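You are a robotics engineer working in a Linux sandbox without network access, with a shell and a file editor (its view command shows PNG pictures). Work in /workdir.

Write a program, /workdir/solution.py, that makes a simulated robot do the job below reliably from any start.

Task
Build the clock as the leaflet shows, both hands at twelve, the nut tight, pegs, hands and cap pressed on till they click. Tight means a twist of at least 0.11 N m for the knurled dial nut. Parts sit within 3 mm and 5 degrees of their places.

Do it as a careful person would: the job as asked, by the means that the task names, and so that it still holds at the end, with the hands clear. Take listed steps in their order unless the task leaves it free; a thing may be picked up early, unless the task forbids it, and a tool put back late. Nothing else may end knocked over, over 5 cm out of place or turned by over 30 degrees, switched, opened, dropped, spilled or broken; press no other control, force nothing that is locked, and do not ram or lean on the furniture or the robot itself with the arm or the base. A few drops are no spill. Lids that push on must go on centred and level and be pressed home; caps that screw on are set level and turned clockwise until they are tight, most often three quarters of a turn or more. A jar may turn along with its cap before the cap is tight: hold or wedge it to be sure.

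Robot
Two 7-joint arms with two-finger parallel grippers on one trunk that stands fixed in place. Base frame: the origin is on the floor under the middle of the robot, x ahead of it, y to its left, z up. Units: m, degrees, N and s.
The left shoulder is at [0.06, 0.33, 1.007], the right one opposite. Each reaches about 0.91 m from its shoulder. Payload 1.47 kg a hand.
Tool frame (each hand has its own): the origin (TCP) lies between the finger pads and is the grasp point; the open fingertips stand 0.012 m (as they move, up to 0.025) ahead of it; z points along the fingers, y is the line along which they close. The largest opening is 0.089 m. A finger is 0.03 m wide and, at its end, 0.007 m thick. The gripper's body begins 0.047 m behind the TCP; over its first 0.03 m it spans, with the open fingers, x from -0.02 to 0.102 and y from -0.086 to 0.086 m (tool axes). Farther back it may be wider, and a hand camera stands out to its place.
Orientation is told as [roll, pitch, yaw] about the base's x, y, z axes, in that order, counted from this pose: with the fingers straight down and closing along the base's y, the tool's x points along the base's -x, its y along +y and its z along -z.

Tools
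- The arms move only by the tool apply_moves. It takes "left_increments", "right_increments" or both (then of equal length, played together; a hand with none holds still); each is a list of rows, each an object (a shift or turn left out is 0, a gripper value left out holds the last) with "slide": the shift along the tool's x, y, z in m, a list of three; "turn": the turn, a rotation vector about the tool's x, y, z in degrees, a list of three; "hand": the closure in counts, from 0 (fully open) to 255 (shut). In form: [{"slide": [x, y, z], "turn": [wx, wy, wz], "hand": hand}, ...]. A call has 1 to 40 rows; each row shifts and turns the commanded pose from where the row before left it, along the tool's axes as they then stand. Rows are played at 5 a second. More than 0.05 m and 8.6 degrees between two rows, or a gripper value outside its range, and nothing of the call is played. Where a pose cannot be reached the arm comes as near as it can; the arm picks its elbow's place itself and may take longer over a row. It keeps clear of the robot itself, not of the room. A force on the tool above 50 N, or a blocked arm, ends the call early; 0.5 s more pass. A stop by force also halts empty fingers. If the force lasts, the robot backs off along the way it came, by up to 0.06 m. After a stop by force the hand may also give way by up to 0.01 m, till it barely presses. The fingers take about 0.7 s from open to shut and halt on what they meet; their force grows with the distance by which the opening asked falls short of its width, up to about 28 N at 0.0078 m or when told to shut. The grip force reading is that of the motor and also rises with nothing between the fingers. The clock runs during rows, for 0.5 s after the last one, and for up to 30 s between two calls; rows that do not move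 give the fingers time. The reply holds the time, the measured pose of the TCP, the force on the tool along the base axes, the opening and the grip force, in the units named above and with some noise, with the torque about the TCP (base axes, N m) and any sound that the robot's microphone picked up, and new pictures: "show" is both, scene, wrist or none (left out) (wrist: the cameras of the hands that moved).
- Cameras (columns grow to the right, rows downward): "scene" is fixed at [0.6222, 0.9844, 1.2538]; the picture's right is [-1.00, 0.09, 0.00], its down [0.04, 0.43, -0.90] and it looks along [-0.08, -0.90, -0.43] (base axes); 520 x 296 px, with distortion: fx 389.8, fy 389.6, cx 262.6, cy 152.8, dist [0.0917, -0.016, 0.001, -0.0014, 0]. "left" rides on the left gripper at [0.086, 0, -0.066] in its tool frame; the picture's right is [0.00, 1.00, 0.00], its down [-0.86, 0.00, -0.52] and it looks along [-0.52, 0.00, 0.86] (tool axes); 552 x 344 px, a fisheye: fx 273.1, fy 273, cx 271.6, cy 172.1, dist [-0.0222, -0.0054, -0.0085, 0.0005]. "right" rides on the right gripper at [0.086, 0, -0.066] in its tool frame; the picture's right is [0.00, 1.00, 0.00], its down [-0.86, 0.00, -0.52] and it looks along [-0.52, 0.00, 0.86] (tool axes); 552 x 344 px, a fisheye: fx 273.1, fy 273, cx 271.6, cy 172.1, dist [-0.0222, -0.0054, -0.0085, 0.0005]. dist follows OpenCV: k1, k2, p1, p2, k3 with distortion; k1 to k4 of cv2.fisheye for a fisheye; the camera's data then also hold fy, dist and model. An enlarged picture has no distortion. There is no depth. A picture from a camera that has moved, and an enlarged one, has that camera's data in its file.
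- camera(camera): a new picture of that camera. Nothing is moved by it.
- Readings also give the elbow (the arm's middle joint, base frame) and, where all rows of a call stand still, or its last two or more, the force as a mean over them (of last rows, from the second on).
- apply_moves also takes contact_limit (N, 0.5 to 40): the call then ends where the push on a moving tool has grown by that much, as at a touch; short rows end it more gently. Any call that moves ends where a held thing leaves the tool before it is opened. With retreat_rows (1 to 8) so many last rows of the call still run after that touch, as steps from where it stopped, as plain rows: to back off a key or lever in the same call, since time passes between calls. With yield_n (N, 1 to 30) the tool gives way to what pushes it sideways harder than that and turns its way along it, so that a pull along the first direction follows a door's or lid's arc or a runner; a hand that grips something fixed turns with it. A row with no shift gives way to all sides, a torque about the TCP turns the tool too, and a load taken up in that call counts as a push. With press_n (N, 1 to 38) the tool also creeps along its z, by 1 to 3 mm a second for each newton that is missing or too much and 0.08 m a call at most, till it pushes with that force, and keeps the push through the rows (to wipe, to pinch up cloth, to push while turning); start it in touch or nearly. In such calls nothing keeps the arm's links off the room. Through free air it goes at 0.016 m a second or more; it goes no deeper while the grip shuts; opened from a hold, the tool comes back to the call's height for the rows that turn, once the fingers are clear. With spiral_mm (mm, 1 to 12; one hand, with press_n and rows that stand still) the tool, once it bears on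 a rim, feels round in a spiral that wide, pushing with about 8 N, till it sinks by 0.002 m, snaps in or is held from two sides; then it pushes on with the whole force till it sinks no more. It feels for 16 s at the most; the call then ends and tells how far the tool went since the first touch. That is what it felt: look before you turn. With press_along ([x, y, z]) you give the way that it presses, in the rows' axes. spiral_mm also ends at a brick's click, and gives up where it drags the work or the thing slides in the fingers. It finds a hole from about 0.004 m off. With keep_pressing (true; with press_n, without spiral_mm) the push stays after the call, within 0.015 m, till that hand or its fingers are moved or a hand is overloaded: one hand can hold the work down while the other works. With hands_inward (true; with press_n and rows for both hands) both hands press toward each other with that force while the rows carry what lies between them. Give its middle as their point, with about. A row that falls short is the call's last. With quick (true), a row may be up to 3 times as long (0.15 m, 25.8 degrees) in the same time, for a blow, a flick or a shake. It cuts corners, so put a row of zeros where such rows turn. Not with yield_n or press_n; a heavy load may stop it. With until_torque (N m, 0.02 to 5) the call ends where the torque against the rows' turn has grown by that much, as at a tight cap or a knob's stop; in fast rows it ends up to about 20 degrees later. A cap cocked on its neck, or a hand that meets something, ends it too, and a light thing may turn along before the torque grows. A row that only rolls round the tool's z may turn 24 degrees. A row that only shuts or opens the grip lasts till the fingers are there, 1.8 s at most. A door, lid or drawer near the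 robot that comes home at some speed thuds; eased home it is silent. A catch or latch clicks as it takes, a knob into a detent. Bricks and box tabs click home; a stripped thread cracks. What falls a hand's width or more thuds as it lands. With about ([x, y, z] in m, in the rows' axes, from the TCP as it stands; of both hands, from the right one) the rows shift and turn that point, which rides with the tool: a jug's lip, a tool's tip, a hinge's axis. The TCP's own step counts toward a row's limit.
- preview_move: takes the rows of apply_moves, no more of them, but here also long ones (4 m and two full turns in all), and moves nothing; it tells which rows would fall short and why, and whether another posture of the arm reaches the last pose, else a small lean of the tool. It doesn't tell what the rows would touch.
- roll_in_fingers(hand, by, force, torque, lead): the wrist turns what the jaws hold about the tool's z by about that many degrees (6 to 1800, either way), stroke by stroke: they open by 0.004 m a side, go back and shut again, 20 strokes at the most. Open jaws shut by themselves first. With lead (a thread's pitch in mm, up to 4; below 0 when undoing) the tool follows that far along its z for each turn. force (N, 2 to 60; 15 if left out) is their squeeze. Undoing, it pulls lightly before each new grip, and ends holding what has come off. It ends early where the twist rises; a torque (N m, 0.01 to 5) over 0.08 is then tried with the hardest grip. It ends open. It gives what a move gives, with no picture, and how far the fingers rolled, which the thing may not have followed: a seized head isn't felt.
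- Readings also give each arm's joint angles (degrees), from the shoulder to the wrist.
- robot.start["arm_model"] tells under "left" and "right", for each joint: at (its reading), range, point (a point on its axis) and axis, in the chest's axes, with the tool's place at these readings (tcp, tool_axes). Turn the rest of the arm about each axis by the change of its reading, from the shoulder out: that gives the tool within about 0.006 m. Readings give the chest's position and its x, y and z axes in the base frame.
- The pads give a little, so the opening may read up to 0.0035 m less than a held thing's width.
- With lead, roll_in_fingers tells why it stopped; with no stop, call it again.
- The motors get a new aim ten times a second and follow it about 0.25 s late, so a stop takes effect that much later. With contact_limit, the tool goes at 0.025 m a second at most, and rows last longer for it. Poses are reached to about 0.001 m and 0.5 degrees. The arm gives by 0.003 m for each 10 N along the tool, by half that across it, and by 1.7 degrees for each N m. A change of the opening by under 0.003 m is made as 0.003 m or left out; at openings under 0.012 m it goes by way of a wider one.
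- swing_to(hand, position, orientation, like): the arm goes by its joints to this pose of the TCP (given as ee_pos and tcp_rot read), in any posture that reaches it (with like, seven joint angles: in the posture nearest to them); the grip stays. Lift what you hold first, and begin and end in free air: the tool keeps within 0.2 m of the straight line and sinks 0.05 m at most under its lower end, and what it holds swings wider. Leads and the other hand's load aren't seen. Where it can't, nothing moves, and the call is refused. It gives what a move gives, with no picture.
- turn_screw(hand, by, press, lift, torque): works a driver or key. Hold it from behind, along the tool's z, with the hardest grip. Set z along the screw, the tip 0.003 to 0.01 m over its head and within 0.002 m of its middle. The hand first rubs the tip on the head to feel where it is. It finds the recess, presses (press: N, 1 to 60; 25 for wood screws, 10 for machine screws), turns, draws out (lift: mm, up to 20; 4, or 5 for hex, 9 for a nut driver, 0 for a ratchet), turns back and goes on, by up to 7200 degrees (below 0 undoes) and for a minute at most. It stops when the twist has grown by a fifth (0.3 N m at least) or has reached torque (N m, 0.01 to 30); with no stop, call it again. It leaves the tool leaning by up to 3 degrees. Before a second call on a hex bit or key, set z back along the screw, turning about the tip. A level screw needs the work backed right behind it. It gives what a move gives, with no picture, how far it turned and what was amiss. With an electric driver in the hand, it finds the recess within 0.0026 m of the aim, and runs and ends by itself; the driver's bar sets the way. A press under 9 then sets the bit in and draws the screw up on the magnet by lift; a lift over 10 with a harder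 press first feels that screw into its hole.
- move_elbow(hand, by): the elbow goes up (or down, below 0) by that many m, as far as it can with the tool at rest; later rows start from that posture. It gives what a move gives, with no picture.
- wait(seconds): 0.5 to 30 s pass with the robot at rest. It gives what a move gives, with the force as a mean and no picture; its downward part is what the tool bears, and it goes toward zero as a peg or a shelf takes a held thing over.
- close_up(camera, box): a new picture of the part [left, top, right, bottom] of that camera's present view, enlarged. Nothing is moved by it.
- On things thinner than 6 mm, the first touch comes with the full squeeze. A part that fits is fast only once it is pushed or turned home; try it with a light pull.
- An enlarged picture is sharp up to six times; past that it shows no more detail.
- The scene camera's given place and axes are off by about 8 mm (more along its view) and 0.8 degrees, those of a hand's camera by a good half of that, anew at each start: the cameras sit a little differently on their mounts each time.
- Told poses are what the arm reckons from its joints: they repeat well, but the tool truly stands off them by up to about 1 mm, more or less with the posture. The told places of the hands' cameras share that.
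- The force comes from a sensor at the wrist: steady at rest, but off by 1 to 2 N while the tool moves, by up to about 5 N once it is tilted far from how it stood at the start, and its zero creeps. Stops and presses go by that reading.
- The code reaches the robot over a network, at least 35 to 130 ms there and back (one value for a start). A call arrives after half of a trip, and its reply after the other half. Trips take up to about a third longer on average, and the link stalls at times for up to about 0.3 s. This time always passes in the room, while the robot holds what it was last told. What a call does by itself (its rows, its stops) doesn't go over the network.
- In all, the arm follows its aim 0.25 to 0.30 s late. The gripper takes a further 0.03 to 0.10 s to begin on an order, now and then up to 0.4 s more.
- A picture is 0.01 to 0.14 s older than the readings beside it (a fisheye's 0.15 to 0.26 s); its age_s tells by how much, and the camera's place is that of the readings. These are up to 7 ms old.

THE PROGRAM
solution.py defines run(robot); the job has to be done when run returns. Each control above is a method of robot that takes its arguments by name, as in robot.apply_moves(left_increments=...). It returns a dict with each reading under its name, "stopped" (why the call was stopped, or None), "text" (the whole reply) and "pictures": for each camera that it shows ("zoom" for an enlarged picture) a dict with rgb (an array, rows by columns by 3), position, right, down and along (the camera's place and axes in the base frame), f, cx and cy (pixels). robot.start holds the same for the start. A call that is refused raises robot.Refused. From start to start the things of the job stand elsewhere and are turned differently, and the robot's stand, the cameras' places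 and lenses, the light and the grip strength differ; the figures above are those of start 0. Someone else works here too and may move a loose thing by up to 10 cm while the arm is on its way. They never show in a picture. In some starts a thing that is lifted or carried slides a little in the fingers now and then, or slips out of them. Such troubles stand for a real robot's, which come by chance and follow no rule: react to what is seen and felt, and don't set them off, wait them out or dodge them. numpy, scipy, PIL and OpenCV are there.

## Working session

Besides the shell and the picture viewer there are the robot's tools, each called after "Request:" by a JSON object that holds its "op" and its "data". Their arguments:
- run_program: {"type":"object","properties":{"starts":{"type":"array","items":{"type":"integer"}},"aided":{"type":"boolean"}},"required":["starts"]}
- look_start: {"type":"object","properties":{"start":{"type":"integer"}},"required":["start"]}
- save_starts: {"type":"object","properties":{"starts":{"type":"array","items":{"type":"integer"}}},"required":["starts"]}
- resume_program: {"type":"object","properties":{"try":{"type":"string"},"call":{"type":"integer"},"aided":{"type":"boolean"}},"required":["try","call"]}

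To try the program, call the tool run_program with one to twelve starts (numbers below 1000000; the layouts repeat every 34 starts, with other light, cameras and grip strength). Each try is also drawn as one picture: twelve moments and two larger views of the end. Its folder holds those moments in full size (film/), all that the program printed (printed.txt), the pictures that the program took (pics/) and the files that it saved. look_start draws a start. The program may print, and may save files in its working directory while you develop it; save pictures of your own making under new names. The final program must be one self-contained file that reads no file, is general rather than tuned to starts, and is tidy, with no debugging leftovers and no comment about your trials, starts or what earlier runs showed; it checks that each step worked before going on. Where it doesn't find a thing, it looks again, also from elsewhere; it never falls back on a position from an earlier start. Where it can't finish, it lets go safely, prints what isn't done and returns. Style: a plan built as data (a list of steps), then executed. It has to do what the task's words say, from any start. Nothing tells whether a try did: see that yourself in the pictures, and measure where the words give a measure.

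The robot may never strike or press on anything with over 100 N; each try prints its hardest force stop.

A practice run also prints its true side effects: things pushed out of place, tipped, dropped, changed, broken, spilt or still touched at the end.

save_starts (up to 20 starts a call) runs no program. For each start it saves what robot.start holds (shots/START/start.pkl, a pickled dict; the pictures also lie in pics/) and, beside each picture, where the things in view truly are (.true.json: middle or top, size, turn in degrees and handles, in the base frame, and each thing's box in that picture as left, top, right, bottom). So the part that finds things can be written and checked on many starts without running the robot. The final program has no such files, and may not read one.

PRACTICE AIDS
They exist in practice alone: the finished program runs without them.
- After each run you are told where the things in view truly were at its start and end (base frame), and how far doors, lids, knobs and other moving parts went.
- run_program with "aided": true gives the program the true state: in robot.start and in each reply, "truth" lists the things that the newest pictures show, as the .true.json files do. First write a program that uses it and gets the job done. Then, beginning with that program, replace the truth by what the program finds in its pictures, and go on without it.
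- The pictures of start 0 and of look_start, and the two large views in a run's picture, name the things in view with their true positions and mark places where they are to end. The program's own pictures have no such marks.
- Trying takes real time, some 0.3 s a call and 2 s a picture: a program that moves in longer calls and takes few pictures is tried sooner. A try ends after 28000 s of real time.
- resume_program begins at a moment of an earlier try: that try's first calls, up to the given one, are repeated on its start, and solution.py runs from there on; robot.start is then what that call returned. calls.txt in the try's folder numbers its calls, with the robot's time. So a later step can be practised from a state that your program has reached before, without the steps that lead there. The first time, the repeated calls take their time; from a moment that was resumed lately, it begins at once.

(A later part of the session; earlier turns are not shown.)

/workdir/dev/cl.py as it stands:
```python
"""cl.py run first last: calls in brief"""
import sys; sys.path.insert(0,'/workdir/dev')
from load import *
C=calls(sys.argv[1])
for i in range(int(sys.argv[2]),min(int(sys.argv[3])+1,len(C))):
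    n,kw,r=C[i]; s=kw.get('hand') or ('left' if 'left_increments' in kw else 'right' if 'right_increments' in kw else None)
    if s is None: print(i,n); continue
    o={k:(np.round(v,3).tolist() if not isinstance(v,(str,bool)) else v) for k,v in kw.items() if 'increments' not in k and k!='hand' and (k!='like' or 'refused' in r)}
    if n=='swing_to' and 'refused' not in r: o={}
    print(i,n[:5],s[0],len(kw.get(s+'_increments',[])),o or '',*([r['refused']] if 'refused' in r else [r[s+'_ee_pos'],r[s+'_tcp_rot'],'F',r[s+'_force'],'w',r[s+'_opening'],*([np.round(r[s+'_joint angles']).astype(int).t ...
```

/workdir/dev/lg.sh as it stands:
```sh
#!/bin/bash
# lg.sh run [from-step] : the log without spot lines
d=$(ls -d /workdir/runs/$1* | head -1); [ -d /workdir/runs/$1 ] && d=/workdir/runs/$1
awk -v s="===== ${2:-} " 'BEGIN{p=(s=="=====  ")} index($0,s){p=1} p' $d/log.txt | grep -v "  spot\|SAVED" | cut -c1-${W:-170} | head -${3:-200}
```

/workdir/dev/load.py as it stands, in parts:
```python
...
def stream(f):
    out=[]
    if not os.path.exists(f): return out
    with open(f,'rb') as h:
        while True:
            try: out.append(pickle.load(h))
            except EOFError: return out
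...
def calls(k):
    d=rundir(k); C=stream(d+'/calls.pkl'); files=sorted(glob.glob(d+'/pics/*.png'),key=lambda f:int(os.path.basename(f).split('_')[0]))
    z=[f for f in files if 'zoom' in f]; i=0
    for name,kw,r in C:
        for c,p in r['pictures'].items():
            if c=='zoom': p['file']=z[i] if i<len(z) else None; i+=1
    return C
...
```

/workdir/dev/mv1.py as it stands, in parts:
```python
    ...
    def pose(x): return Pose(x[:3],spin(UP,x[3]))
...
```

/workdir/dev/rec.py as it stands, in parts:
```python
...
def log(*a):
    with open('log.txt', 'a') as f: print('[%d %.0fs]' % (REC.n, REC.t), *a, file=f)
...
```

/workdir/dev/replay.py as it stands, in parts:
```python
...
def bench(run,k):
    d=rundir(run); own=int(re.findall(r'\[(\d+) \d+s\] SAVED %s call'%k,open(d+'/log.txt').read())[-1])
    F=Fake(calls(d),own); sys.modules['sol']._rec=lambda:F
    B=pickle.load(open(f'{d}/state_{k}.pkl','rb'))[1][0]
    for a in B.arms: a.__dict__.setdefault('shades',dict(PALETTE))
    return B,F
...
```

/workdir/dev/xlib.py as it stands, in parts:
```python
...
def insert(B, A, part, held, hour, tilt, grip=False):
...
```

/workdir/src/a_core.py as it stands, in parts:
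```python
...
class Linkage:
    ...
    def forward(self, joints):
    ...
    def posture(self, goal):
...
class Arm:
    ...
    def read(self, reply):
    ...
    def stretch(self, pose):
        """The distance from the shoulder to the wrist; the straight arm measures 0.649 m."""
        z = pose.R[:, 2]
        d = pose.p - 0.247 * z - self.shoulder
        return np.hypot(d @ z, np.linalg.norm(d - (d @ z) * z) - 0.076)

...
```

Request:
{"op": "run_program", "data": {"starts": [2,3,4,6,8,10,12,13,14,15,16,17]}}

```text
start 2: the program ran to its end; ended at 506 s after 411 calls; force stops 0; side effects: none; picture: runs/043_start2/film.png
truly, at the start (base frame, m): clock case middle [0.649, 0.151, 0.761], turned -83.0 degrees; clock movement middle [0.489, 0.358, 0.778], turned -85.0 degrees; printed clock dial middle [0.629, 0.455, 0.788], turned -85.0 degrees; rubber washer middle [0.469, 0.45, 0.76], turned -85.0 degrees; brass washer middle [0.462, 0.527, 0.76], turned -85.0 degrees; teal hour peg middle [0.572, -0.168, 0.756], turned 84.0 degrees; teal hour peg middle [0.54, -0.227, 0.756], turned 20.0 degrees; orange hour peg middle [0.605, -0.151, 0.763], turned -83.0 degrees; teal hour peg middle [0.581, -0.026, 0.756], turned -44.0 degrees; teal hour peg middle [0.481, 0.007, 0.75], turned 163.0 degrees; orange hour peg middle [0.649, -0.007, 0.757], turned -26.0 degrees; teal hour peg middle [0.593, -0.089, 0.756], turned -31.0 degrees; teal hour peg middle [0.62, -0.23, 0.756], turned -21.0 degrees; orange hour peg middle [0.668, -0.223, 0.756], turned -29.0 degrees; teal hour peg middle [0.655, -0.093, 0.763], turned -83.0 degrees; teal hour peg middle [0.645, -0.152, 0.756], turned -14.0 degrees
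truly, at the end (base frame, m): clock case middle [0.649, 0.151, 0.761], turned -83.0 degrees; clock movement middle [0.493, 0.419, 0.784], turned -87.0 degrees; printed clock dial middle [0.629, 0.455, 0.788], turned -85.0 degrees; rubber washer middle [0.469, 0.449, 0.76], turned -84.0 degrees; brass washer middle [0.462, 0.527, 0.76], turned -85.0 degrees; teal hour peg middle [0.572, -0.168, 0.756], turned 84.0 degrees; teal hour peg middle [0.54, -0.227, 0.756], turned 20.0 degrees; orange hour peg middle [0.605, -0.151, 0.763], turned -83.0 degrees; teal hour peg middle [0.581, -0.026, 0.756], turned -44.0 degrees; teal hour peg middle [0.481, 0.007, 0.75], turned 163.0 degrees; orange hour peg middle [0.649, -0.007, 0.757], turned -26.0 degrees; teal hour peg middle [0.593, -0.089, 0.756], turned -31.0 degrees; teal hour peg middle [0.62, -0.23, 0.756], turned -21.0 degrees; orange hour peg middle [0.668, -0.223, 0.756], turned -29.0 degrees; teal hour peg middle [0.655, -0.093, 0.763], turned -83.0 degrees; teal hour peg middle [0.645, -0.152, 0.756], turned -14.0 degrees
  trouble: no movement is found
  trouble: the movement is not in the fingers
  trouble: the movement is not in the fingers
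  trouble: the movement is not in the fingers
  trouble: the movement has moved
FAILED 3 put the movement in the case

start 3: the program ran to its end; ended at 516 s after 354 calls; force stops 0; side effects: none; picture: runs/043_start3/film.png
truly, at the start (base frame, m): clock case middle [0.73, -0.094, 0.766], turned -98.0 degrees; clock movement middle [0.661, 0.161, 0.782], turned -92.0 degrees; printed clock dial middle [0.801, 0.232, 0.791], turned -92.0 degrees; rubber washer middle [0.653, 0.247, 0.765], turned -92.0 degrees; brass washer middle [0.656, 0.318, 0.765], turned -92.0 degrees; teal hour peg middle [0.553, -0.354, 0.768], turned -95.0 degrees; teal hour peg middle [0.56, -0.417, 0.761], turned -159.0 degrees; orange hour peg middle [0.605, -0.359, 0.768], turned -95.0 degrees; teal hour peg middle [0.638, -0.258, 0.761], turned 49.0 degrees; teal hour peg middle [0.597, -0.236, 0.762], turned -43.0 degrees; orange hour peg middle [0.687, -0.273, 0.761], turned 9.0 degrees; teal hour peg middle [0.609, -0.311, 0.768], turned -95.0 degrees; teal hour peg middle [0.628, -0.393, 0.761], turned -58.0 degrees; orange hour peg middle [0.698, -0.435, 0.761], turned 22.0 degrees; teal hour peg middle [0.661, -0.316, 0.768], turned -95.0 degrees; teal hour peg middle [0.657, -0.364, 0.768], turned -95.0 degrees
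truly, at the end (base frame, m): clock case middle [0.73, -0.095, 0.766], turned -98.0 degrees; clock movement middle [0.718, -0.093, 0.783], turned -98.0 degrees; printed clock dial middle [0.712, -0.092, 0.775], turned -98.0 degrees; rubber washer middle [0.712, -0.092, 0.772], turned -120.0 degrees; brass washer middle [0.656, 0.318, 0.765], turned -92.0 degrees; teal hour peg middle [0.553, -0.354, 0.768], turned -95.0 degrees; teal hour peg middle [0.561, -0.417, 0.762], turned -159.0 degrees; orange hour peg middle [0.605, -0.359, 0.768], turned -95.0 degrees; teal hour peg middle [0.638, -0.258, 0.762], turned 49.0 degrees; teal hour peg middle [0.597, -0.236, 0.762], turned -43.0 degrees; orange hour peg middle [0.687, -0.273, 0.762], turned 9.0 degrees; teal hour peg middle [0.609, -0.311, 0.768], turned -95.0 degrees; teal hour peg middle [0.629, -0.393, 0.762], turned -58.0 degrees; orange hour peg middle [0.698, -0.329, 0.761], turned -50.0 degrees; teal hour peg middle [0.661, -0.316, 0.768], turned -95.0 degrees; teal hour peg middle [0.657, -0.364, 0.768], turned -95.0 degrees
  trouble: the left arm falls short
  trouble: the left arm falls short
  trouble: the left arm falls short
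  trouble: the left arm falls short
  trouble: the left arm falls short
FAILED 6 press an orange peg in at 12

start 4: the program ran to its end; ended at 531 s after 374 calls; force stops 0; side effects: none; picture: runs/043_start4/film.png
truly, at the start (base frame, m): clock case middle [0.75, -0.084, 0.765], turned -95.0 degrees; clock movement middle [0.644, 0.166, 0.782], turned -90.0 degrees; printed clock dial middle [0.787, 0.247, 0.791], turned -90.0 degrees; rubber washer middle [0.632, 0.256, 0.764], turned -90.0 degrees; brass washer middle [0.632, 0.331, 0.764], turned -90.0 degrees; teal hour peg middle [0.582, -0.356, 0.768], turned -95.0 degrees; teal hour peg middle [0.582, -0.384, 0.761], turned -22.0 degrees; orange hour peg middle [0.632, -0.337, 0.761], turned -74.0 degrees; teal hour peg middle [0.631, -0.208, 0.755], turned 9.0 degrees; teal hour peg middle [0.573, -0.188, 0.755], turned -51.0 degrees; orange hour peg middle [0.677, -0.259, 0.761], turned -33.0 degrees; teal hour peg middle [0.665, -0.285, 0.761], turned -39.0 degrees; teal hour peg middle [0.609, -0.399, 0.761], turned -73.0 degrees; orange hour peg middle [0.681, -0.431, 0.761], turned 10.0 degrees; teal hour peg middle [0.718, -0.302, 0.761], turned -104.0 degrees; teal hour peg middle [0.691, -0.365, 0.768], turned -95.0 degrees
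truly, at the end (base frame, m): clock case middle [0.75, -0.084, 0.765], turned -95.0 degrees; clock movement middle [0.737, -0.083, 0.783], turned -95.0 degrees; printed clock dial middle [0.732, -0.083, 0.775], turned -95.0 degrees; rubber washer middle [0.732, -0.083, 0.772], turned -116.0 degrees; brass washer middle [0.632, 0.331, 0.764], turned -90.0 degrees; teal hour peg middle [0.582, -0.356, 0.768], turned -95.0 degrees; teal hour peg middle [0.583, -0.384, 0.761], turned -22.0 degrees; orange hour peg middle [0.632, -0.337, 0.761], turned -74.0 degrees; teal hour peg middle [0.631, -0.208, 0.755], turned 9.0 degrees; teal hour peg middle [0.573, -0.188, 0.755], turned -51.0 degrees; orange hour peg middle [0.617, -0.304, 0.761], turned -160.0 degrees; teal hour peg middle [0.666, -0.285, 0.761], turned -39.0 degrees; teal hour peg middle [0.609, -0.399, 0.761], turned -73.0 degrees; orange hour peg middle [0.681, -0.431, 0.761], turned 10.0 degrees; teal hour peg middle [0.719, -0.302, 0.761], turned -104.0 degrees; teal hour peg middle [0.692, -0.365, 0.768], turned -95.0 degrees
  trouble: the left arm falls short
  trouble: the left arm falls short
  trouble: the left arm falls short
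  trouble: the left arm falls short
  trouble: the left arm falls short
FAILED 6 press an orange peg in at 12

start 6: the program ran to its end; ended at 617 s after 449 calls; force stops 0; side effects: none; picture: runs/043_start6/film.png
truly, at the start (base frame, m): clock case middle [0.746, -0.048, 0.753], turned -86.0 degrees; clock movement middle [0.625, 0.205, 0.77], turned -87.0 degrees; printed clock dial middle [0.77, 0.296, 0.78], turned -87.0 degrees; rubber washer middle [0.609, 0.298, 0.752], turned -87.0 degrees; brass washer middle [0.605, 0.375, 0.752], turned -87.0 degrees; teal hour peg middle [0.61, -0.365, 0.748], turned 67.0 degrees; teal hour peg middle [0.635, -0.436, 0.748], turned -47.0 degrees; orange hour peg middle [0.661, -0.34, 0.756], turned -78.0 degrees; teal hour peg middle [0.639, -0.239, 0.756], turned -78.0 degrees; teal hour peg middle [0.575, -0.224, 0.749], turned -23.0 degrees; orange hour peg middle [0.686, -0.208, 0.748], turned -54.0 degrees; teal hour peg middle [0.67, -0.29, 0.748], turned 0.0 degrees; teal hour peg middle [0.658, -0.389, 0.748], turned -57.0 degrees; orange hour peg middle [0.745, -0.391, 0.748], turned -112.0 degrees; teal hour peg middle [0.733, -0.279, 0.748], turned 32.0 degrees; teal hour peg middle [0.717, -0.328, 0.756], turned -78.0 degrees
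truly, at the end (base frame, m): clock case middle [0.746, -0.048, 0.753], turned -86.0 degrees; clock movement middle [0.733, -0.05, 0.771], turned -86.0 degrees; printed clock dial middle [0.726, -0.05, 0.763], turned -86.0 degrees; rubber washer middle [0.726, -0.05, 0.76], turned -99.0 degrees; brass washer middle [0.605, 0.375, 0.752], turned -87.0 degrees; teal hour peg middle [0.61, -0.365, 0.748], turned 71.0 degrees; teal hour peg middle [0.635, -0.436, 0.748], turned -47.0 degrees; orange hour peg middle [0.792, -0.045, 0.764], turned -54.0 degrees; teal hour peg middle [0.639, -0.239, 0.756], turned -78.0 degrees; teal hour peg middle [0.575, -0.224, 0.749], turned -24.0 degrees; orange hour peg middle [0.643, -0.314, 0.748], turned 102.0 degrees; teal hour peg middle [0.671, -0.29, 0.748], turned 0.0 degrees; teal hour peg middle [0.657, -0.388, 0.748], turned -56.0 degrees; orange hour peg middle [0.745, -0.39, 0.748], turned -112.0 degrees; teal hour peg middle [0.733, -0.279, 0.748], turned 32.0 degrees; teal hour peg middle [0.717, -0.327, 0.756], turned -78.0 degrees
  trouble: the orange peg has moved
  trouble: the left arm falls short
  trouble: the left arm falls short
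  trouble: the left arm falls short
  trouble: the left arm falls short
FAILED 7 press an orange peg in at 3

start 8: the program ran to its end; ended at 2649 s after 1932 calls; force stops 0; side effects: none; picture: runs/043_start8/film.png
truly, at the start (base frame, m): clock case middle [0.691, -0.024, 0.759], turned -87.0 degrees; clock movement middle [0.595, 0.258, 0.775], turned -92.0 degrees; printed clock dial middle [0.737, 0.33, 0.784], turned -92.0 degrees; rubber washer middle [0.587, 0.345, 0.758], turned -92.0 degrees; brass washer middle [0.59, 0.418, 0.758], turned -92.0 degrees; teal hour peg middle [0.567, -0.264, 0.755], turned -55.0 degrees; teal hour peg middle [0.568, -0.361, 0.755], turned 87.0 degrees; orange hour peg middle [0.638, -0.294, 0.755], turned 78.0 degrees; teal hour peg middle [0.65, -0.155, 0.755], turned -48.0 degrees; teal hour peg middle [0.568, -0.15, 0.755], turned 144.0 degrees; orange hour peg middle [0.698, -0.124, 0.754], turned 101.0 degrees; teal hour peg middle [0.636, -0.222, 0.762], turned -92.0 degrees; teal hour peg middle [0.624, -0.347, 0.755], turned -16.0 degrees; orange hour peg middle [0.687, -0.361, 0.755], turned 12.0 degrees; teal hour peg middle [0.73, -0.206, 0.755], turned -8.0 degrees; teal hour peg middle [0.68, -0.257, 0.755], turned -62.0 degrees
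truly, at the end (base frame, m): clock case middle [0.68, -0.02, 0.759], turned -88.0 degrees; clock movement middle [0.668, -0.02, 0.777], turned -88.0 degrees; printed clock dial middle [0.661, -0.021, 0.769], turned -88.0 degrees; rubber washer middle [0.662, -0.02, 0.766], turned -134.0 degrees; brass washer middle [0.661, -0.02, 0.772], turned -138.0 degrees; teal hour peg middle [0.629, 0.032, 0.769], turned -37.0 degrees; teal hour peg middle [0.691, 0.034, 0.77], turned -14.0 degrees; orange hour peg middle [0.6, -0.023, 0.77], turned -33.0 degrees; teal hour peg middle [0.609, -0.053, 0.77], turned -44.0 degrees; teal hour peg middle [0.714, 0.013, 0.77], turned -20.0 degrees; orange hour peg middle [0.724, -0.018, 0.769], turned -85.0 degrees; teal hour peg middle [0.717, -0.049, 0.77], turned -80.0 degrees; teal hour peg middle [0.633, -0.075, 0.769], turned -23.0 degrees; orange hour peg middle [0.664, -0.082, 0.77], turned -24.0 degrees; teal hour peg middle [0.695, -0.073, 0.77], turned -43.0 degrees; teal hour peg middle [0.607, 0.009, 0.77], turned -18.0 degrees
  trouble: the orange peg has not clicked
  trouble: the orange peg has moved
built

start 10: the program ran to its end; ended at 667 s after 465 calls; force stops 0; side effects: none; picture: runs/043_start10/film.png
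truly, at the start (base frame, m): clock case middle [0.746, -0.105, 0.756], turned -89.0 degrees; clock movement middle [0.618, 0.176, 0.772], turned -82.0 degrees; printed clock dial middle [0.745, 0.272, 0.781], turned -82.0 degrees; rubber washer middle [0.595, 0.26, 0.755], turned -82.0 degrees; brass washer middle [0.585, 0.332, 0.755], turned -82.0 degrees; teal hour peg middle [0.605, -0.337, 0.752], turned -8.0 degrees; teal hour peg middle [0.61, -0.378, 0.751], turned 22.0 degrees; orange hour peg middle [0.663, -0.331, 0.751], turned -51.0 degrees; teal hour peg middle [0.685, -0.247, 0.758], turned -88.0 degrees; teal hour peg middle [0.61, -0.256, 0.751], turned -29.0 degrees; orange hour peg middle [0.727, -0.226, 0.751], turned 35.0 degrees; teal hour peg middle [0.663, -0.274, 0.751], turned 29.0 degrees; teal hour peg middle [0.655, -0.422, 0.751], turned -81.0 degrees; orange hour peg middle [0.729, -0.385, 0.751], turned -22.0 degrees; teal hour peg middle [0.71, -0.296, 0.751], turned -85.0 degrees; teal hour peg middle [0.756, -0.322, 0.751], turned -81.0 degrees
truly, at the end (base frame, m): clock case middle [0.746, -0.106, 0.756], turned -89.0 degrees; clock movement middle [0.734, -0.106, 0.773], turned -89.0 degrees; printed clock dial middle [0.728, -0.106, 0.765], turned -89.0 degrees; rubber washer middle [0.728, -0.106, 0.762], turned -112.0 degrees; brass washer middle [0.585, 0.332, 0.755], turned -82.0 degrees; teal hour peg middle [0.605, -0.337, 0.752], turned -12.0 degrees; teal hour peg middle [0.61, -0.378, 0.751], turned 22.0 degrees; orange hour peg middle [0.663, -0.331, 0.751], turned -51.0 degrees; teal hour peg middle [0.686, -0.247, 0.758], turned -88.0 degrees; teal hour peg middle [0.61, -0.255, 0.751], turned -29.0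 degrees; orange hour peg middle [0.727, -0.226, 0.751], turned 35.0 degrees; teal hour peg middle [0.664, -0.274, 0.751], turned 29.0 degrees; teal hour peg middle [0.655, -0.422, 0.751], turned -81.0 degrees; orange hour peg middle [0.719, -0.352, 0.751], turned -17.0 degrees; teal hour peg middle [0.71, -0.295, 0.751], turned -85.0 degrees; teal hour peg middle [0.756, -0.321, 0.751], turned -81.0 degrees
  trouble: the left arm falls short
  trouble: the left arm falls short
  trouble: the left arm falls short
  trouble: the left arm falls short
  trouble: the left arm falls short
FAILED 7 press an orange peg in at 3

start 12: the program ran to its end; ended at 2088 s after 1580 calls; force stops 0; side effects: none; picture: runs/043_start12/film.png
truly, at the start (base frame, m): clock case middle [0.672, -0.043, 0.748], turned -96.0 degrees; clock movement middle [0.582, 0.201, 0.764], turned -88.0 degrees; printed clock dial middle [0.716, 0.281, 0.772], turned -88.0 degrees; rubber washer middle [0.569, 0.286, 0.747], turned -88.0 degrees; brass washer middle [0.566, 0.357, 0.747], turned -88.0 degrees; teal hour peg middle [0.547, -0.309, 0.75], turned -90.0 degrees; teal hour peg middle [0.516, -0.339, 0.748], turned -81.0 degrees; orange hour peg middle [0.575, -0.295, 0.743], turned -130.0 degrees; teal hour peg middle [0.576, -0.165, 0.738], turned -1.0 degrees; teal hour peg middle [0.535, -0.221, 0.743], turned 174.0 degrees; orange hour peg middle [0.652, -0.214, 0.75], turned -90.0 degrees; teal hour peg middle [0.579, -0.237, 0.743], turned -154.0 degrees; teal hour peg middle [0.579, -0.339, 0.743], turned -71.0 degrees; orange hour peg middle [0.651, -0.356, 0.75], turned -90.0 degrees; teal hour peg middle [0.651, -0.262, 0.75], turned -90.0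 degrees; teal hour peg middle [0.651, -0.309, 0.75], turned -90.0 degrees
truly, at the end (base frame, m): clock case middle [0.662, -0.04, 0.748], turned -98.0 degrees; clock movement middle [0.65, -0.038, 0.765], turned -98.0 degrees; printed clock dial middle [0.644, -0.037, 0.757], turned -97.0 degrees; rubber washer middle [0.645, -0.037, 0.754], turned -104.0 degrees; brass washer middle [0.644, -0.037, 0.76], turned -124.0 degrees; teal hour peg middle [0.667, -0.093, 0.758], turned -72.0 degrees; teal hour peg middle [0.7, -0.014, 0.758], turned -39.0 degrees; orange hour peg middle [0.584, -0.029, 0.758], turned -24.0 degrees; teal hour peg middle [0.607, -0.085, 0.758], turned -55.0 degrees; teal hour peg middle [0.596, 0.0, 0.758], turned -10.0 degrees; orange hour peg middle [0.652, 0.023, 0.758], turned -74.0 degrees; teal hour peg middle [0.588, -0.06, 0.758], turned -24.0 degrees; teal hour peg middle [0.681, 0.011, 0.758], turned -16.0 degrees; orange hour peg middle [0.704, -0.045, 0.758], turned -65.0 degrees; teal hour peg middle [0.692, -0.074, 0.758], turned -76.0 degrees; teal hour peg middle [0.621, 0.019, 0.758], turned -65.0 degrees
built

start 13: the program ran to its end; ended at 707 s after 550 calls; force stops 0; side effects: none; picture: runs/043_start13/film.png
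truly, at the start (base frame, m): clock case middle [0.674, -0.027, 0.751], turned -88.0 degrees; clock movement middle [0.5, 0.211, 0.767], turned -84.0 degrees; printed clock dial middle [0.631, 0.303, 0.776], turned -84.0 degrees; rubber washer middle [0.48, 0.297, 0.75], turned -84.0 degrees; brass washer middle [0.473, 0.369, 0.75], turned -84.0 degrees; teal hour peg middle [0.54, -0.342, 0.748], turned 16.0 degrees; teal hour peg middle [0.586, -0.405, 0.747], turned 21.0 degrees; orange hour peg middle [0.596, -0.33, 0.747], turned -72.0 degrees; teal hour peg middle [0.587, -0.161, 0.741], turned -102.0 degrees; teal hour peg middle [0.537, -0.174, 0.741], turned 33.0 degrees; orange hour peg middle [0.646, -0.196, 0.747], turned -10.0 degrees; teal hour peg middle [0.603, -0.254, 0.747], turned 71.0 degrees; teal hour peg middle [0.615, -0.386, 0.747], turned -16.0 degrees; orange hour peg middle [0.681, -0.358, 0.754], turned -82.0 degrees; teal hour peg middle [0.699, -0.281, 0.747], turned 115.0 degrees; teal hour peg middle [0.686, -0.332, 0.747], turned 31.0 degrees
truly, at the end (base frame, m): clock case middle [0.674, -0.027, 0.751], turned -88.0 degrees; clock movement middle [0.661, -0.028, 0.768], turned -87.0 degrees; printed clock dial middle [0.656, -0.028, 0.761], turned -87.0 degrees; rubber washer middle [0.655, -0.028, 0.758], turned -50.0 degrees; brass washer middle [0.473, 0.369, 0.75], turned -84.0 degrees; teal hour peg middle [0.539, -0.341, 0.748], turned -52.0 degrees; teal hour peg middle [0.585, -0.403, 0.747], turned 1.0 degrees; orange hour peg middle [0.596, -0.329, 0.747], turned -44.0 degrees; teal hour peg middle [0.587, -0.161, 0.741], turned -102.0 degrees; teal hour peg middle [0.537, -0.174, 0.741], turned 33.0 degrees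; orange hour peg middle [0.661, -0.186, 0.747], turned 136.0 degrees; teal hour peg middle [0.601, -0.253, 0.747], turned -178.0 degrees; teal hour peg middle [0.615, -0.384, 0.747], turned -4.0 degrees; orange hour peg middle [0.68, -0.356, 0.754], turned -82.0 degrees; teal hour peg middle [0.698, -0.28, 0.747], turned -112.0 degrees; teal hour peg middle [0.685, -0.33, 0.747], turned -170.0 degrees
  trouble: a place cannot be looked at
  trouble: the orange peg is not in the fingers
  trouble: the orange peg is not in the fingers
  trouble: the orange peg is not in the fingers
  trouble: the orange peg is not in the fingers
  trouble: the orange peg is not in the fingers
FAILED 7 press an orange peg in at 3

start 14: the program ran to its end; ended at 539 s after 377 calls; force stops 0; side effects: none; picture: runs/043_start14/film.png
truly, at the start (base frame, m): clock case middle [0.67, -0.062, 0.747], turned -89.0 degrees; clock movement middle [0.573, 0.189, 0.765], turned -156.0 degrees; printed clock dial middle [0.721, 0.286, 0.772], turned -89.0 degrees; rubber washer middle [0.574, 0.294, 0.746], turned -89.0 degrees; brass washer middle [0.573, 0.365, 0.746], turned -89.0 degrees; teal hour peg middle [0.504, -0.315, 0.743], turned 37.0 degrees; teal hour peg middle [0.514, -0.38, 0.743], turned -1.0 degrees; orange hour peg middle [0.556, -0.331, 0.743], turned 7.0 degrees; teal hour peg middle [0.537, -0.162, 0.737], turned -157.0 degrees; teal hour peg middle [0.474, -0.225, 0.737], turned -167.0 degrees; orange hour peg middle [0.605, -0.184, 0.747], turned -132.0 degrees; teal hour peg middle [0.558, -0.28, 0.743], turned 110.0 degrees; teal hour peg middle [0.569, -0.357, 0.749], turned -94.0 degrees; orange hour peg middle [0.622,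 -0.393, 0.743], turned 88.0 degrees; teal hour peg middle [0.648, -0.287, 0.743], turned -19.0 degrees; teal hour peg middle [0.624, -0.314, 0.749], turned -94.0 degrees
truly, at the end (base frame, m): clock case middle [0.669, -0.062, 0.747], turned -88.0 degrees; clock movement middle [0.657, -0.063, 0.764], turned -88.0 degrees; printed clock dial middle [0.651, -0.063, 0.757], turned -88.0 degrees; rubber washer middle [0.651, -0.063, 0.754], turned -123.0 degrees; brass washer middle [0.574, 0.365, 0.746], turned -89.0 degrees; teal hour peg middle [0.504, -0.315, 0.743], turned 37.0 degrees; teal hour peg middle [0.514, -0.38, 0.743], turned -1.0 degrees; orange hour peg middle [0.556, -0.331, 0.743], turned 8.0 degrees; teal hour peg middle [0.537, -0.162, 0.737], turned -157.0 degrees; teal hour peg middle [0.474, -0.225, 0.737], turned -167.0 degrees; orange hour peg middle [0.605, -0.184, 0.748], turned -143.0 degrees; teal hour peg middle [0.558, -0.28, 0.743], turned 110.0 degrees; teal hour peg middle [0.569, -0.357, 0.749], turned -94.0 degrees; orange hour peg middle [0.598, -0.382, 0.743], turned -66.0 degrees; teal hour peg middle [0.648, -0.287, 0.743], turned -19.0 degrees; teal hour peg middle [0.624, -0.314, 0.749], turned -94.0 degrees
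  trouble: the case is not where it was
  trouble: the left arm falls short
  trouble: the orange peg is not in the fingers
  trouble: the left arm falls short
  trouble: the left arm falls short
  trouble: the left arm falls short
FAILED 6 press an orange peg in at 12

start 15: the program ran to its end; ended at 652 s after 456 calls; force stops 0; side effects: none; picture: runs/043_start15/film.png
truly, at the start (base frame, m): clock case middle [0.721, -0.071, 0.747], turned -92.0 degrees; clock movement middle [0.618, 0.189, 0.763], turned -80.0 degrees; printed clock dial middle [0.737, 0.284, 0.771], turned -80.0 degrees; rubber washer middle [0.594, 0.269, 0.746], turned -80.0 degrees; brass washer middle [0.582, 0.338, 0.746], turned -80.0 degrees; teal hour peg middle [0.561, -0.339, 0.743], turned -49.0 degrees; teal hour peg middle [0.57, -0.428, 0.743], turned 179.0 degrees; orange hour peg middle [0.628, -0.345, 0.75], turned -92.0 degrees; teal hour peg middle [0.557, -0.191, 0.738], turned 36.0 degrees; teal hour peg middle [0.599, -0.225, 0.743], turned 85.0 degrees; orange hour peg middle [0.652, -0.24, 0.743], turned 152.0 degrees; teal hour peg middle [0.629, -0.299, 0.75], turned -92.0 degrees; teal hour peg middle [0.617, -0.387, 0.743], turned -4.0 degrees; orange hour peg middle [0.677, -0.393, 0.75], turned -92.0 degrees; teal hour peg middle [0.68, -0.301, 0.75], turned -92.0 degrees; teal hour peg middle [0.678, -0.347, 0.75], turned -92.0 degrees
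truly, at the end (base frame, m): clock case middle [0.72, -0.071, 0.747], turned -92.0 degrees; clock movement middle [0.709, -0.071, 0.764], turned -92.0 degrees; printed clock dial middle [0.703, -0.07, 0.757], turned -92.0 degrees; rubber washer middle [0.703, -0.071, 0.754], turned -102.0 degrees; brass washer middle [0.582, 0.338, 0.746], turned -80.0 degrees; teal hour peg middle [0.561, -0.34, 0.743], turned -49.0 degrees; teal hour peg middle [0.571, -0.428, 0.743], turned 179.0 degrees; orange hour peg middle [0.628, -0.346, 0.75], turned -92.0 degrees; teal hour peg middle [0.557, -0.191, 0.738], turned 36.0 degrees; teal hour peg middle [0.599, -0.225, 0.743], turned 85.0 degrees; orange hour peg middle [0.653, -0.418, 0.743], turned 110.0 degrees; teal hour peg middle [0.63, -0.299, 0.75], turned -92.0 degrees; teal hour peg middle [0.617, -0.387, 0.743], turned -4.0 degrees; orange hour peg middle [0.762, -0.072, 0.757], turned -65.0 degrees; teal hour peg middle [0.681, -0.301, 0.75], turned -92.0 degrees; teal hour peg middle [0.679, -0.347, 0.75], turned -92.0 degrees
  trouble: stopped in row 24 (left hand): the held thing left the tool; the commanded pose is now the measured one
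  trouble: the left arm falls short
  trouble: the left arm falls short
  trouble: the left arm falls short
  trouble: the left arm falls short
  trouble: the left arm falls short
FAILED 7 press an orange peg in at 3

start 16: the program ran to its end; ended at 1460 s after 1091 calls; force stops 0; side effects: none; picture: runs/043_start16/film.png
truly, at the start (base frame, m): clock case middle [0.652, -0.013, 0.766], turned -95.0 degrees; clock movement middle [0.57, 0.253, 0.783], turned -101.0 degrees; printed clock dial middle [0.731, 0.305, 0.792], turned -101.0 degrees; rubber washer middle [0.577, 0.346, 0.765], turned -101.0 degrees; brass washer middle [0.592, 0.422, 0.764], turned -101.0 degrees; teal hour peg middle [0.521, -0.307, 0.761], turned 45.0 degrees; teal hour peg middle [0.532, -0.35, 0.761], turned -18.0 degrees; orange hour peg middle [0.577, -0.303, 0.761], turned 17.0 degrees; teal hour peg middle [0.595, -0.145, 0.762], turned -117.0 degrees; teal hour peg middle [0.531, -0.173, 0.768], turned -95.0 degrees; orange hour peg middle [0.662, -0.185, 0.761], turned -42.0 degrees; teal hour peg middle [0.583, -0.228, 0.768], turned -95.0 degrees; teal hour peg middle [0.566, -0.342, 0.761], turned -95.0 degrees; orange hour peg middle [0.617, -0.333, 0.761], turned 144.0 degrees; teal hour peg middle [0.62, -0.231, 0.761], turned 46.0 degrees; teal hour peg middle [0.616, -0.274, 0.761], turned -39.0 degrees
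truly, at the end (base frame, m): clock case middle [0.65, -0.013, 0.766], turned -97.0 degrees; clock movement middle [0.637, -0.011, 0.784], turned -97.0 degrees; printed clock dial middle [0.631, -0.011, 0.776], turned -97.0 degrees; rubber washer middle [0.631, -0.011, 0.773], turned -148.0 degrees; brass washer middle [0.592, 0.422, 0.764], turned -101.0 degrees; teal hour peg middle [0.521, -0.306, 0.761], turned 34.0 degrees; teal hour peg middle [0.533, -0.351, 0.761], turned -18.0 degrees; orange hour peg middle [0.623, -0.076, 0.777], turned -26.0 degrees; teal hour peg middle [0.596, -0.147, 0.762], turned -124.0 degrees; teal hour peg middle [0.683, -0.05, 0.777], turned -90.0 degrees; orange hour peg middle [0.565, -0.003, 0.777], turned -26.0 degrees; teal hour peg middle [0.656, -0.071, 0.777], turned -82.0 degrees; teal hour peg middle [0.567, -0.343, 0.761], turned -95.0 degrees; orange hour peg middle [0.639, 0.055, 0.777], turned -16.0 degrees; teal hour peg middle [0.591, -0.063, 0.777], turned -26.0 degrees; teal hour peg middle [0.57, -0.037, 0.776], turned -47.0 degrees
  trouble: the movement has moved
  trouble: the teal peg is not in the fingers
  trouble: something is in the way of the teal peg
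  trouble: something is in the way of the teal peg
  trouble: something is in the way of the teal peg
  trouble: something is in the way of the teal peg
FAILED 14 press a teal peg in at 7

start 17: the program ran to its end; ended at 2408 s after 1731 calls; force stops 0; side effects: none; picture: runs/043_start17/film.png
truly, at the start (base frame, m): clock case middle [0.666, -0.025, 0.753], turned -89.0 degrees; clock movement middle [0.556, 0.261, 0.77], turned -96.0 degrees; printed clock dial middle [0.713, 0.329, 0.78], turned -96.0 degrees; rubber washer middle [0.554, 0.355, 0.752], turned -96.0 degrees; brass washer middle [0.562, 0.432, 0.752], turned -96.0 degrees; teal hour peg middle [0.501, -0.261, 0.756], turned -98.0 degrees; teal hour peg middle [0.494, -0.312, 0.756], turned -98.0 degrees; orange hour peg middle [0.533, -0.289, 0.748], turned -3.0 degrees; teal hour peg middle [0.615, -0.147, 0.748], turned -80.0 degrees; teal hour peg middle [0.524, -0.135, 0.748], turned -104.0 degrees; orange hour peg middle [0.628, -0.174, 0.756], turned -98.0 degrees; teal hour peg middle [0.542, -0.221, 0.748], turned -85.0 degrees; teal hour peg middle [0.56, -0.336, 0.748], turned -81.0 degrees; orange hour peg middle [0.606, -0.328, 0.756], turned -98.0 degrees; teal hour peg middle [0.621, -0.225, 0.756], turned -98.0 degrees; teal hour peg middle [0.614, -0.276, 0.756], turned -98.0 degrees
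truly, at the end (base frame, m): clock case middle [0.655, -0.026, 0.753], turned -91.0 degrees; clock movement middle [0.641, -0.026, 0.772], turned -91.0 degrees; printed clock dial middle [0.635, -0.026, 0.763], turned -91.0 degrees; rubber washer middle [0.635, -0.026, 0.76], turned -133.0 degrees; brass washer middle [0.634, -0.026, 0.766], turned -139.0 degrees; teal hour peg middle [0.669, 0.031, 0.764], turned -78.0 degrees; teal hour peg middle [0.667, -0.084, 0.765], turned -78.0 degrees; orange hour peg middle [0.634, -0.092, 0.764], turned -26.0 degrees; teal hour peg middle [0.577, -0.058, 0.764], turned -25.0 degrees; teal hour peg middle [0.693, 0.006, 0.764], turned 164.0 degrees; orange hour peg middle [0.636, 0.04, 0.765], turned -79.0 degrees; teal hour peg middle [0.603, 0.032, 0.765], turned -38.0 degrees; teal hour peg middle [0.578, 0.008, 0.764], turned -19.0 degrees; orange hour peg middle [0.701, -0.027, 0.764], turned -74.0 degrees; teal hour peg middle [0.601, -0.083, 0.764], turned -82.0 degrees; teal hour peg middle [0.692, -0.06, 0.765], turned -80.0 degrees
  trouble: the orange peg is not in the fingers
  trouble: the teal peg is not in the fingers
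  trouble: the teal peg is not in the fingers
  trouble: stopped in row 1 (right hand): the held thing left the tool; the commanded pose is now the measured one
built
```

```bash
cd /workdir; cat > dev/tr.py <<'E'
"""tr.py run [word]: the reply at each trouble"""
import sys,re; sys.path.insert(0,'/workdir/dev')
from load import *
for d in sorted(glob.glob(f'/workdir/runs/{sys.argv[1]}*')):
    T=[(int(n),t) for n,t in re.findall(r'\[(\d+) \d+s\] TROUBLE (.*)',open(d+'/log.txt').read()) if len(sys.argv)<3 or sys.argv[2] in t]
    if not T: continue
    C=stream(d+'/calls.pkl')
    for n,t in T[:int(sys.argv[3]) if len(sys.argv)>3 else 9]:
        name,kw,r=C[n]; s=kw.get('hand') or kw.get('camera') or ('left' if 'left_increments' in kw else 'right')
        print(d[-11:],n,t[:40],r.get(s+'_ee_pos'),r.get(s+'_tcp_rot'),np.round(r.get(s+'_joint angles',[])).astype(int).tolist(),re.findall(r'\(row.*\)',r['text']))
E
python dev/tr.py 043 short 2; W=190 dev/lg.sh 043_start3 6 12
```

```text
043_start10 348 the left arm falls short [0.575, -0.2742, 0.8803] [-54.8, 52.2, 41.9] [35, 80, -6, 31, -91, -42, 49] ['(row 5: the arm is stretched; short by 0.007 m and 0.0 degrees)']
043_start10 372 the left arm falls short [0.574, -0.2733, 0.8816] [-54.5, 52.2, 41.8] [35, 82, -7, 26, -94, -43, 54] ['(row 5: the arm is stretched; short by 0.008 m and 0.0 degrees)']
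043_start14 254 the left arm falls short [0.5787, -0.2744, 0.8673] [-48.9, 48.2, 49.6] [40, 77, -16, 35, -89, -40, 54] ['(row 1: the arm is stretched; short by 0.006 m and 0.0 degrees)']
043_start14 306 the left arm falls short [0.5789, -0.2771, 0.8645] [-48.5, 47.4, 50.4] [39, 80, -16, 28, -96, -39, 61] ['(row 2: the arm is stretched; short by 0.005 m and 0.0 degrees)']
043_start15 343 the left arm falls short [0.573, -0.2863, 0.8766] [-49.3, 48.1, 49.7] [39, 78, -11, 31, -98, -38, 60] ['(row 4: the arm is stretched; short by 0.015 m and 0.0 degrees)']
043_start15 366 the left arm falls short [0.5718, -0.2859, 0.8764] [-48.9, 47.8, 49.9] [41, 79, -18, 28, -94, -40, 63] ['(row 4: the arm is stretched; short by 0.016 m and 0.0 degrees)']
/043_start3 241 the left arm falls short [0.5718, -0.2849, 0.8969] [-50.5, 49.3, 47.9] [40, 76, -16, 32, -92, -41, 59] ['(row 4: the arm is stretched; short by 0.015 m and 0.0 degrees)']
/043_start3 264 the left arm falls short [0.5724, -0.2824, 0.8979] [-50.5, 49.3, 47.7] [41, 75, -19, 34, -88, -42, 58] ['(row 4: the arm is stretched; short by 0.016 m and 0.0 degrees)']
/043_start4 256 the left arm falls short [0.5691, -0.2814, 0.9053] [-53.0, 51.4, 43.7] [38, 77, -11, 30, -93, -43, 56] ['(row 3: the arm is stretched; short by 0.006 m and 0.0 degrees)']
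/043_start4 280 the left arm falls short [0.571, -0.2859, 0.9044] [-53.5, 51.1, 44.2] [38, 78, -10, 29, -95, -41, 57] ['(row 4: the arm is stretched; short by 0.013 m and 0.0 degrees)']
/043_start6 359 the left arm falls short [0.5779, -0.2721, 0.8847] [-47.4, 47.7, 50.9] [38, 77, -13, 28, -101, -40, 65] ['(row 5: the arm is stretched; short by 0.009 m and 0.0 degrees)']
/043_start6 382 the left arm falls short [0.5775, -0.2755, 0.8846] [-47.6, 47.4, 51.1] [41, 77, -20, 30, -94, -41, 64] ['(row 5: the arm is stretched; short by 0.006 m and 0.0 degrees)']
[208 293s] ===== 6 press an orange peg in at 12 cpu 11
[222 310s] inspect orange peg ([697.2, -433.8, 760.5], [-52.5, -77.4, -53.5]) tilt 89 0.94 40.7
[225 316s] close [0.8, -0.7, 0.0] 1.0 w 4.7 cost 0.38 ([18.5, 0.0, 20.1], [-0.0, 91.0, -0.0])
[230 323s] picked [-0.4, -0.4, 0.2] w 4.8 [-0.1  0.6 -0.4] 25.7
[237 332s] in hand [0.1, 0.0, 0.0] [0.5 0.4 0. ] 0.99
[241 340s] TROUBLE the left arm falls short
[255 360s] clock right [0.0, -0.1, 0.0] -7.92
[256 360s] sits ([0.0, 0.0, 0.0], [0.0, 0.0, 0.0]) 0.0 0.0
[260 367s] in hand [0.0, 0.1, 0.0] [-0.2  0.   0. ] 1.0
[264 374s] TROUBLE the left arm falls short
[278 395s] clock right [0.0, 0.1, 0.0] -7.95
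[279 395s] sits ([0.0, 0.0, 0.0], [0.0, 0.0, 0.0]) 0.0 0.0
```

```bash
cd /workdir && python dev/cl.py 043_start3 238 241 j; python dev/cl.py 043_start8 1100 1250 j | grep -B3 -A1 "contact_limit': 4" | head -6; cat > dev/q1.py <<'E'
from replay import *
for r,i in (('043_start3',241),('043_start3',238),('043_start10',348),('043_start14',254),('042_start4',232),('042_start8',351)):
    B,F=bench(r,5); a=B.left; a.read(F.C[i][2]); z=a.pose.R[:,2]
    print(r,a.joints,a.linkage.posture(a.pose),'%.3f'%a.stretch(a.pose),[round(float(np.linalg.norm(a.pose.p-k*z-a.shoulder)),3) for k in (0,0.15,0.247)],z)
    pts=a.linkage.forward(np.radians(a.joints))[1]; print('   ',np.round(np.linalg.norm(pts-pts[0],axis=1),3).tolist())
E
cd dev; python q1.py
```

```text
238 swing l 0  [0.5642, -0.2464, 0.9136] [-50.7, 49.3, 47.4] F [-1.4, -2.9, 0.9] w 0.044 [33, 58, 0, 66, -86, -37, 31] 
239 apply l 2  [0.5644, -0.2463, 0.9138] [-50.6, 48.8, 47.5] F [-1.4, -3.1, 0.7] w 0.0232 [33, 58, 0, 66, -86, -37, 31] 
240 apply r 4  [0.6038, -0.3606, 0.8447] [51.2, 50.2, -46.4] F [-0.2, 0.3, 0.4] w 0.0044 [-29, 36, 4, 104, 65, 77, -173] 
241 apply l 8  [0.5718, -0.2849, 0.8969] [-50.5, 49.3, 47.9] F [-1.3, -3.0, 0.3] w 0.0232 [40, 76, -16, 32, -92, -41, 59] 
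1197 apply r 4  [0.5997, -0.2596, 0.841] [49.3, 48.6, -48.9] F [0.1, 1.0, -0.1] w 0.0048 [-17, 30, 4, 115, 75, 66, -175] 
1198 apply l 8  [0.5756, -0.2084, 0.8834] [-48.4, 48.3, 49.5] F [-0.3, -0.2, 0.2] w 0.0233 [28, 58, 3, 72, -85, -38, 24] 
1199 close_up
1200 apply l 6 {'contact_limit': 4} [0.5838, -0.2169, 0.869] [-49.1, 48.3, 49.4] F [-0.3, -0.2, 0.1] w 0.0233 [28, 62, 3, 67, -85, -37, 24] 
1201 apply l 2  [0.5839, -0.2169, 0.8691] [-49.1, 48.3, 49.4] F [0.2, -0.1, 0.2] w 0.0126 [28, 62, 3, 67, -85, -37, 24] 
043_start3 [ 40.2  75.8 -16.5  32.3 -91.6 -40.9  58.8] [  47.81   48.8     0.12   75.27  105.75   24.64 -152.45] 0.556 [0.807, 0.679, 0.601] [ 0.25 -0.88 -0.41]
    [0.0, 0.0, 0.293, 0.298, 0.647, 0.647, 0.679]
043_start3 [ 32.8  58.5   0.4  65.9 -85.9 -37.   30.8] [ 32.91  58.44   0.14  65.99 -85.79 -37.13  30.91] 0.523 [0.771, 0.646, 0.571] [ 0.24 -0.88 -0.41]
    [0.0, 0.0, 0.293, 0.298, 0.604, 0.604, 0.646]
043_start10 [ 35.4  79.9  -6.4  31.2 -91.4 -42.3  48.9] [  44.9    49.91    0.12   77.18  111.32   32.37 -159.85] 0.554 [0.804, 0.677, 0.6] [ 0.21 -0.91 -0.35]
    [0.0, 0.0, 0.293, 0.298, 0.647, 0.647, 0.677]
043_start14 [ 39.6  77.  -16.5  34.9 -89.3 -40.5  54.5] [  46.95   51.16    0.13   75.    106.83   24.63 -154.75] 0.557 [0.809, 0.68, 0.602] [ 0.26 -0.86 -0.44]
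    [0.0, 0.0, 0.293, 0.298, 0.645, 0.645, 0.68]
042_start4 [ 30.2  80.1  -8.   25.3 -98.3 -47.1  56.7] [  39.38   45.73    0.12   81.23  104.68   34.75 -156.38] 0.543 [0.787, 0.666, 0.595] [ 0.22 -0.9  -0.38]
    [0.0, 0.0, 0.293, 0.298, 0.649, 0.649, 0.666]
042_start8 [ 32.3  77.2 -18.1  30.7 -93.2 -47.1  58.4] [  39.17   46.34    0.13   80.61  100.04   29.85 -151.93] 0.543 [0.788, 0.667, 0.595] [ 0.27 -0.85 -0.45]
    [0.0, 0.0, 0.293, 0.298, 0.647, 0.647, 0.667]
```

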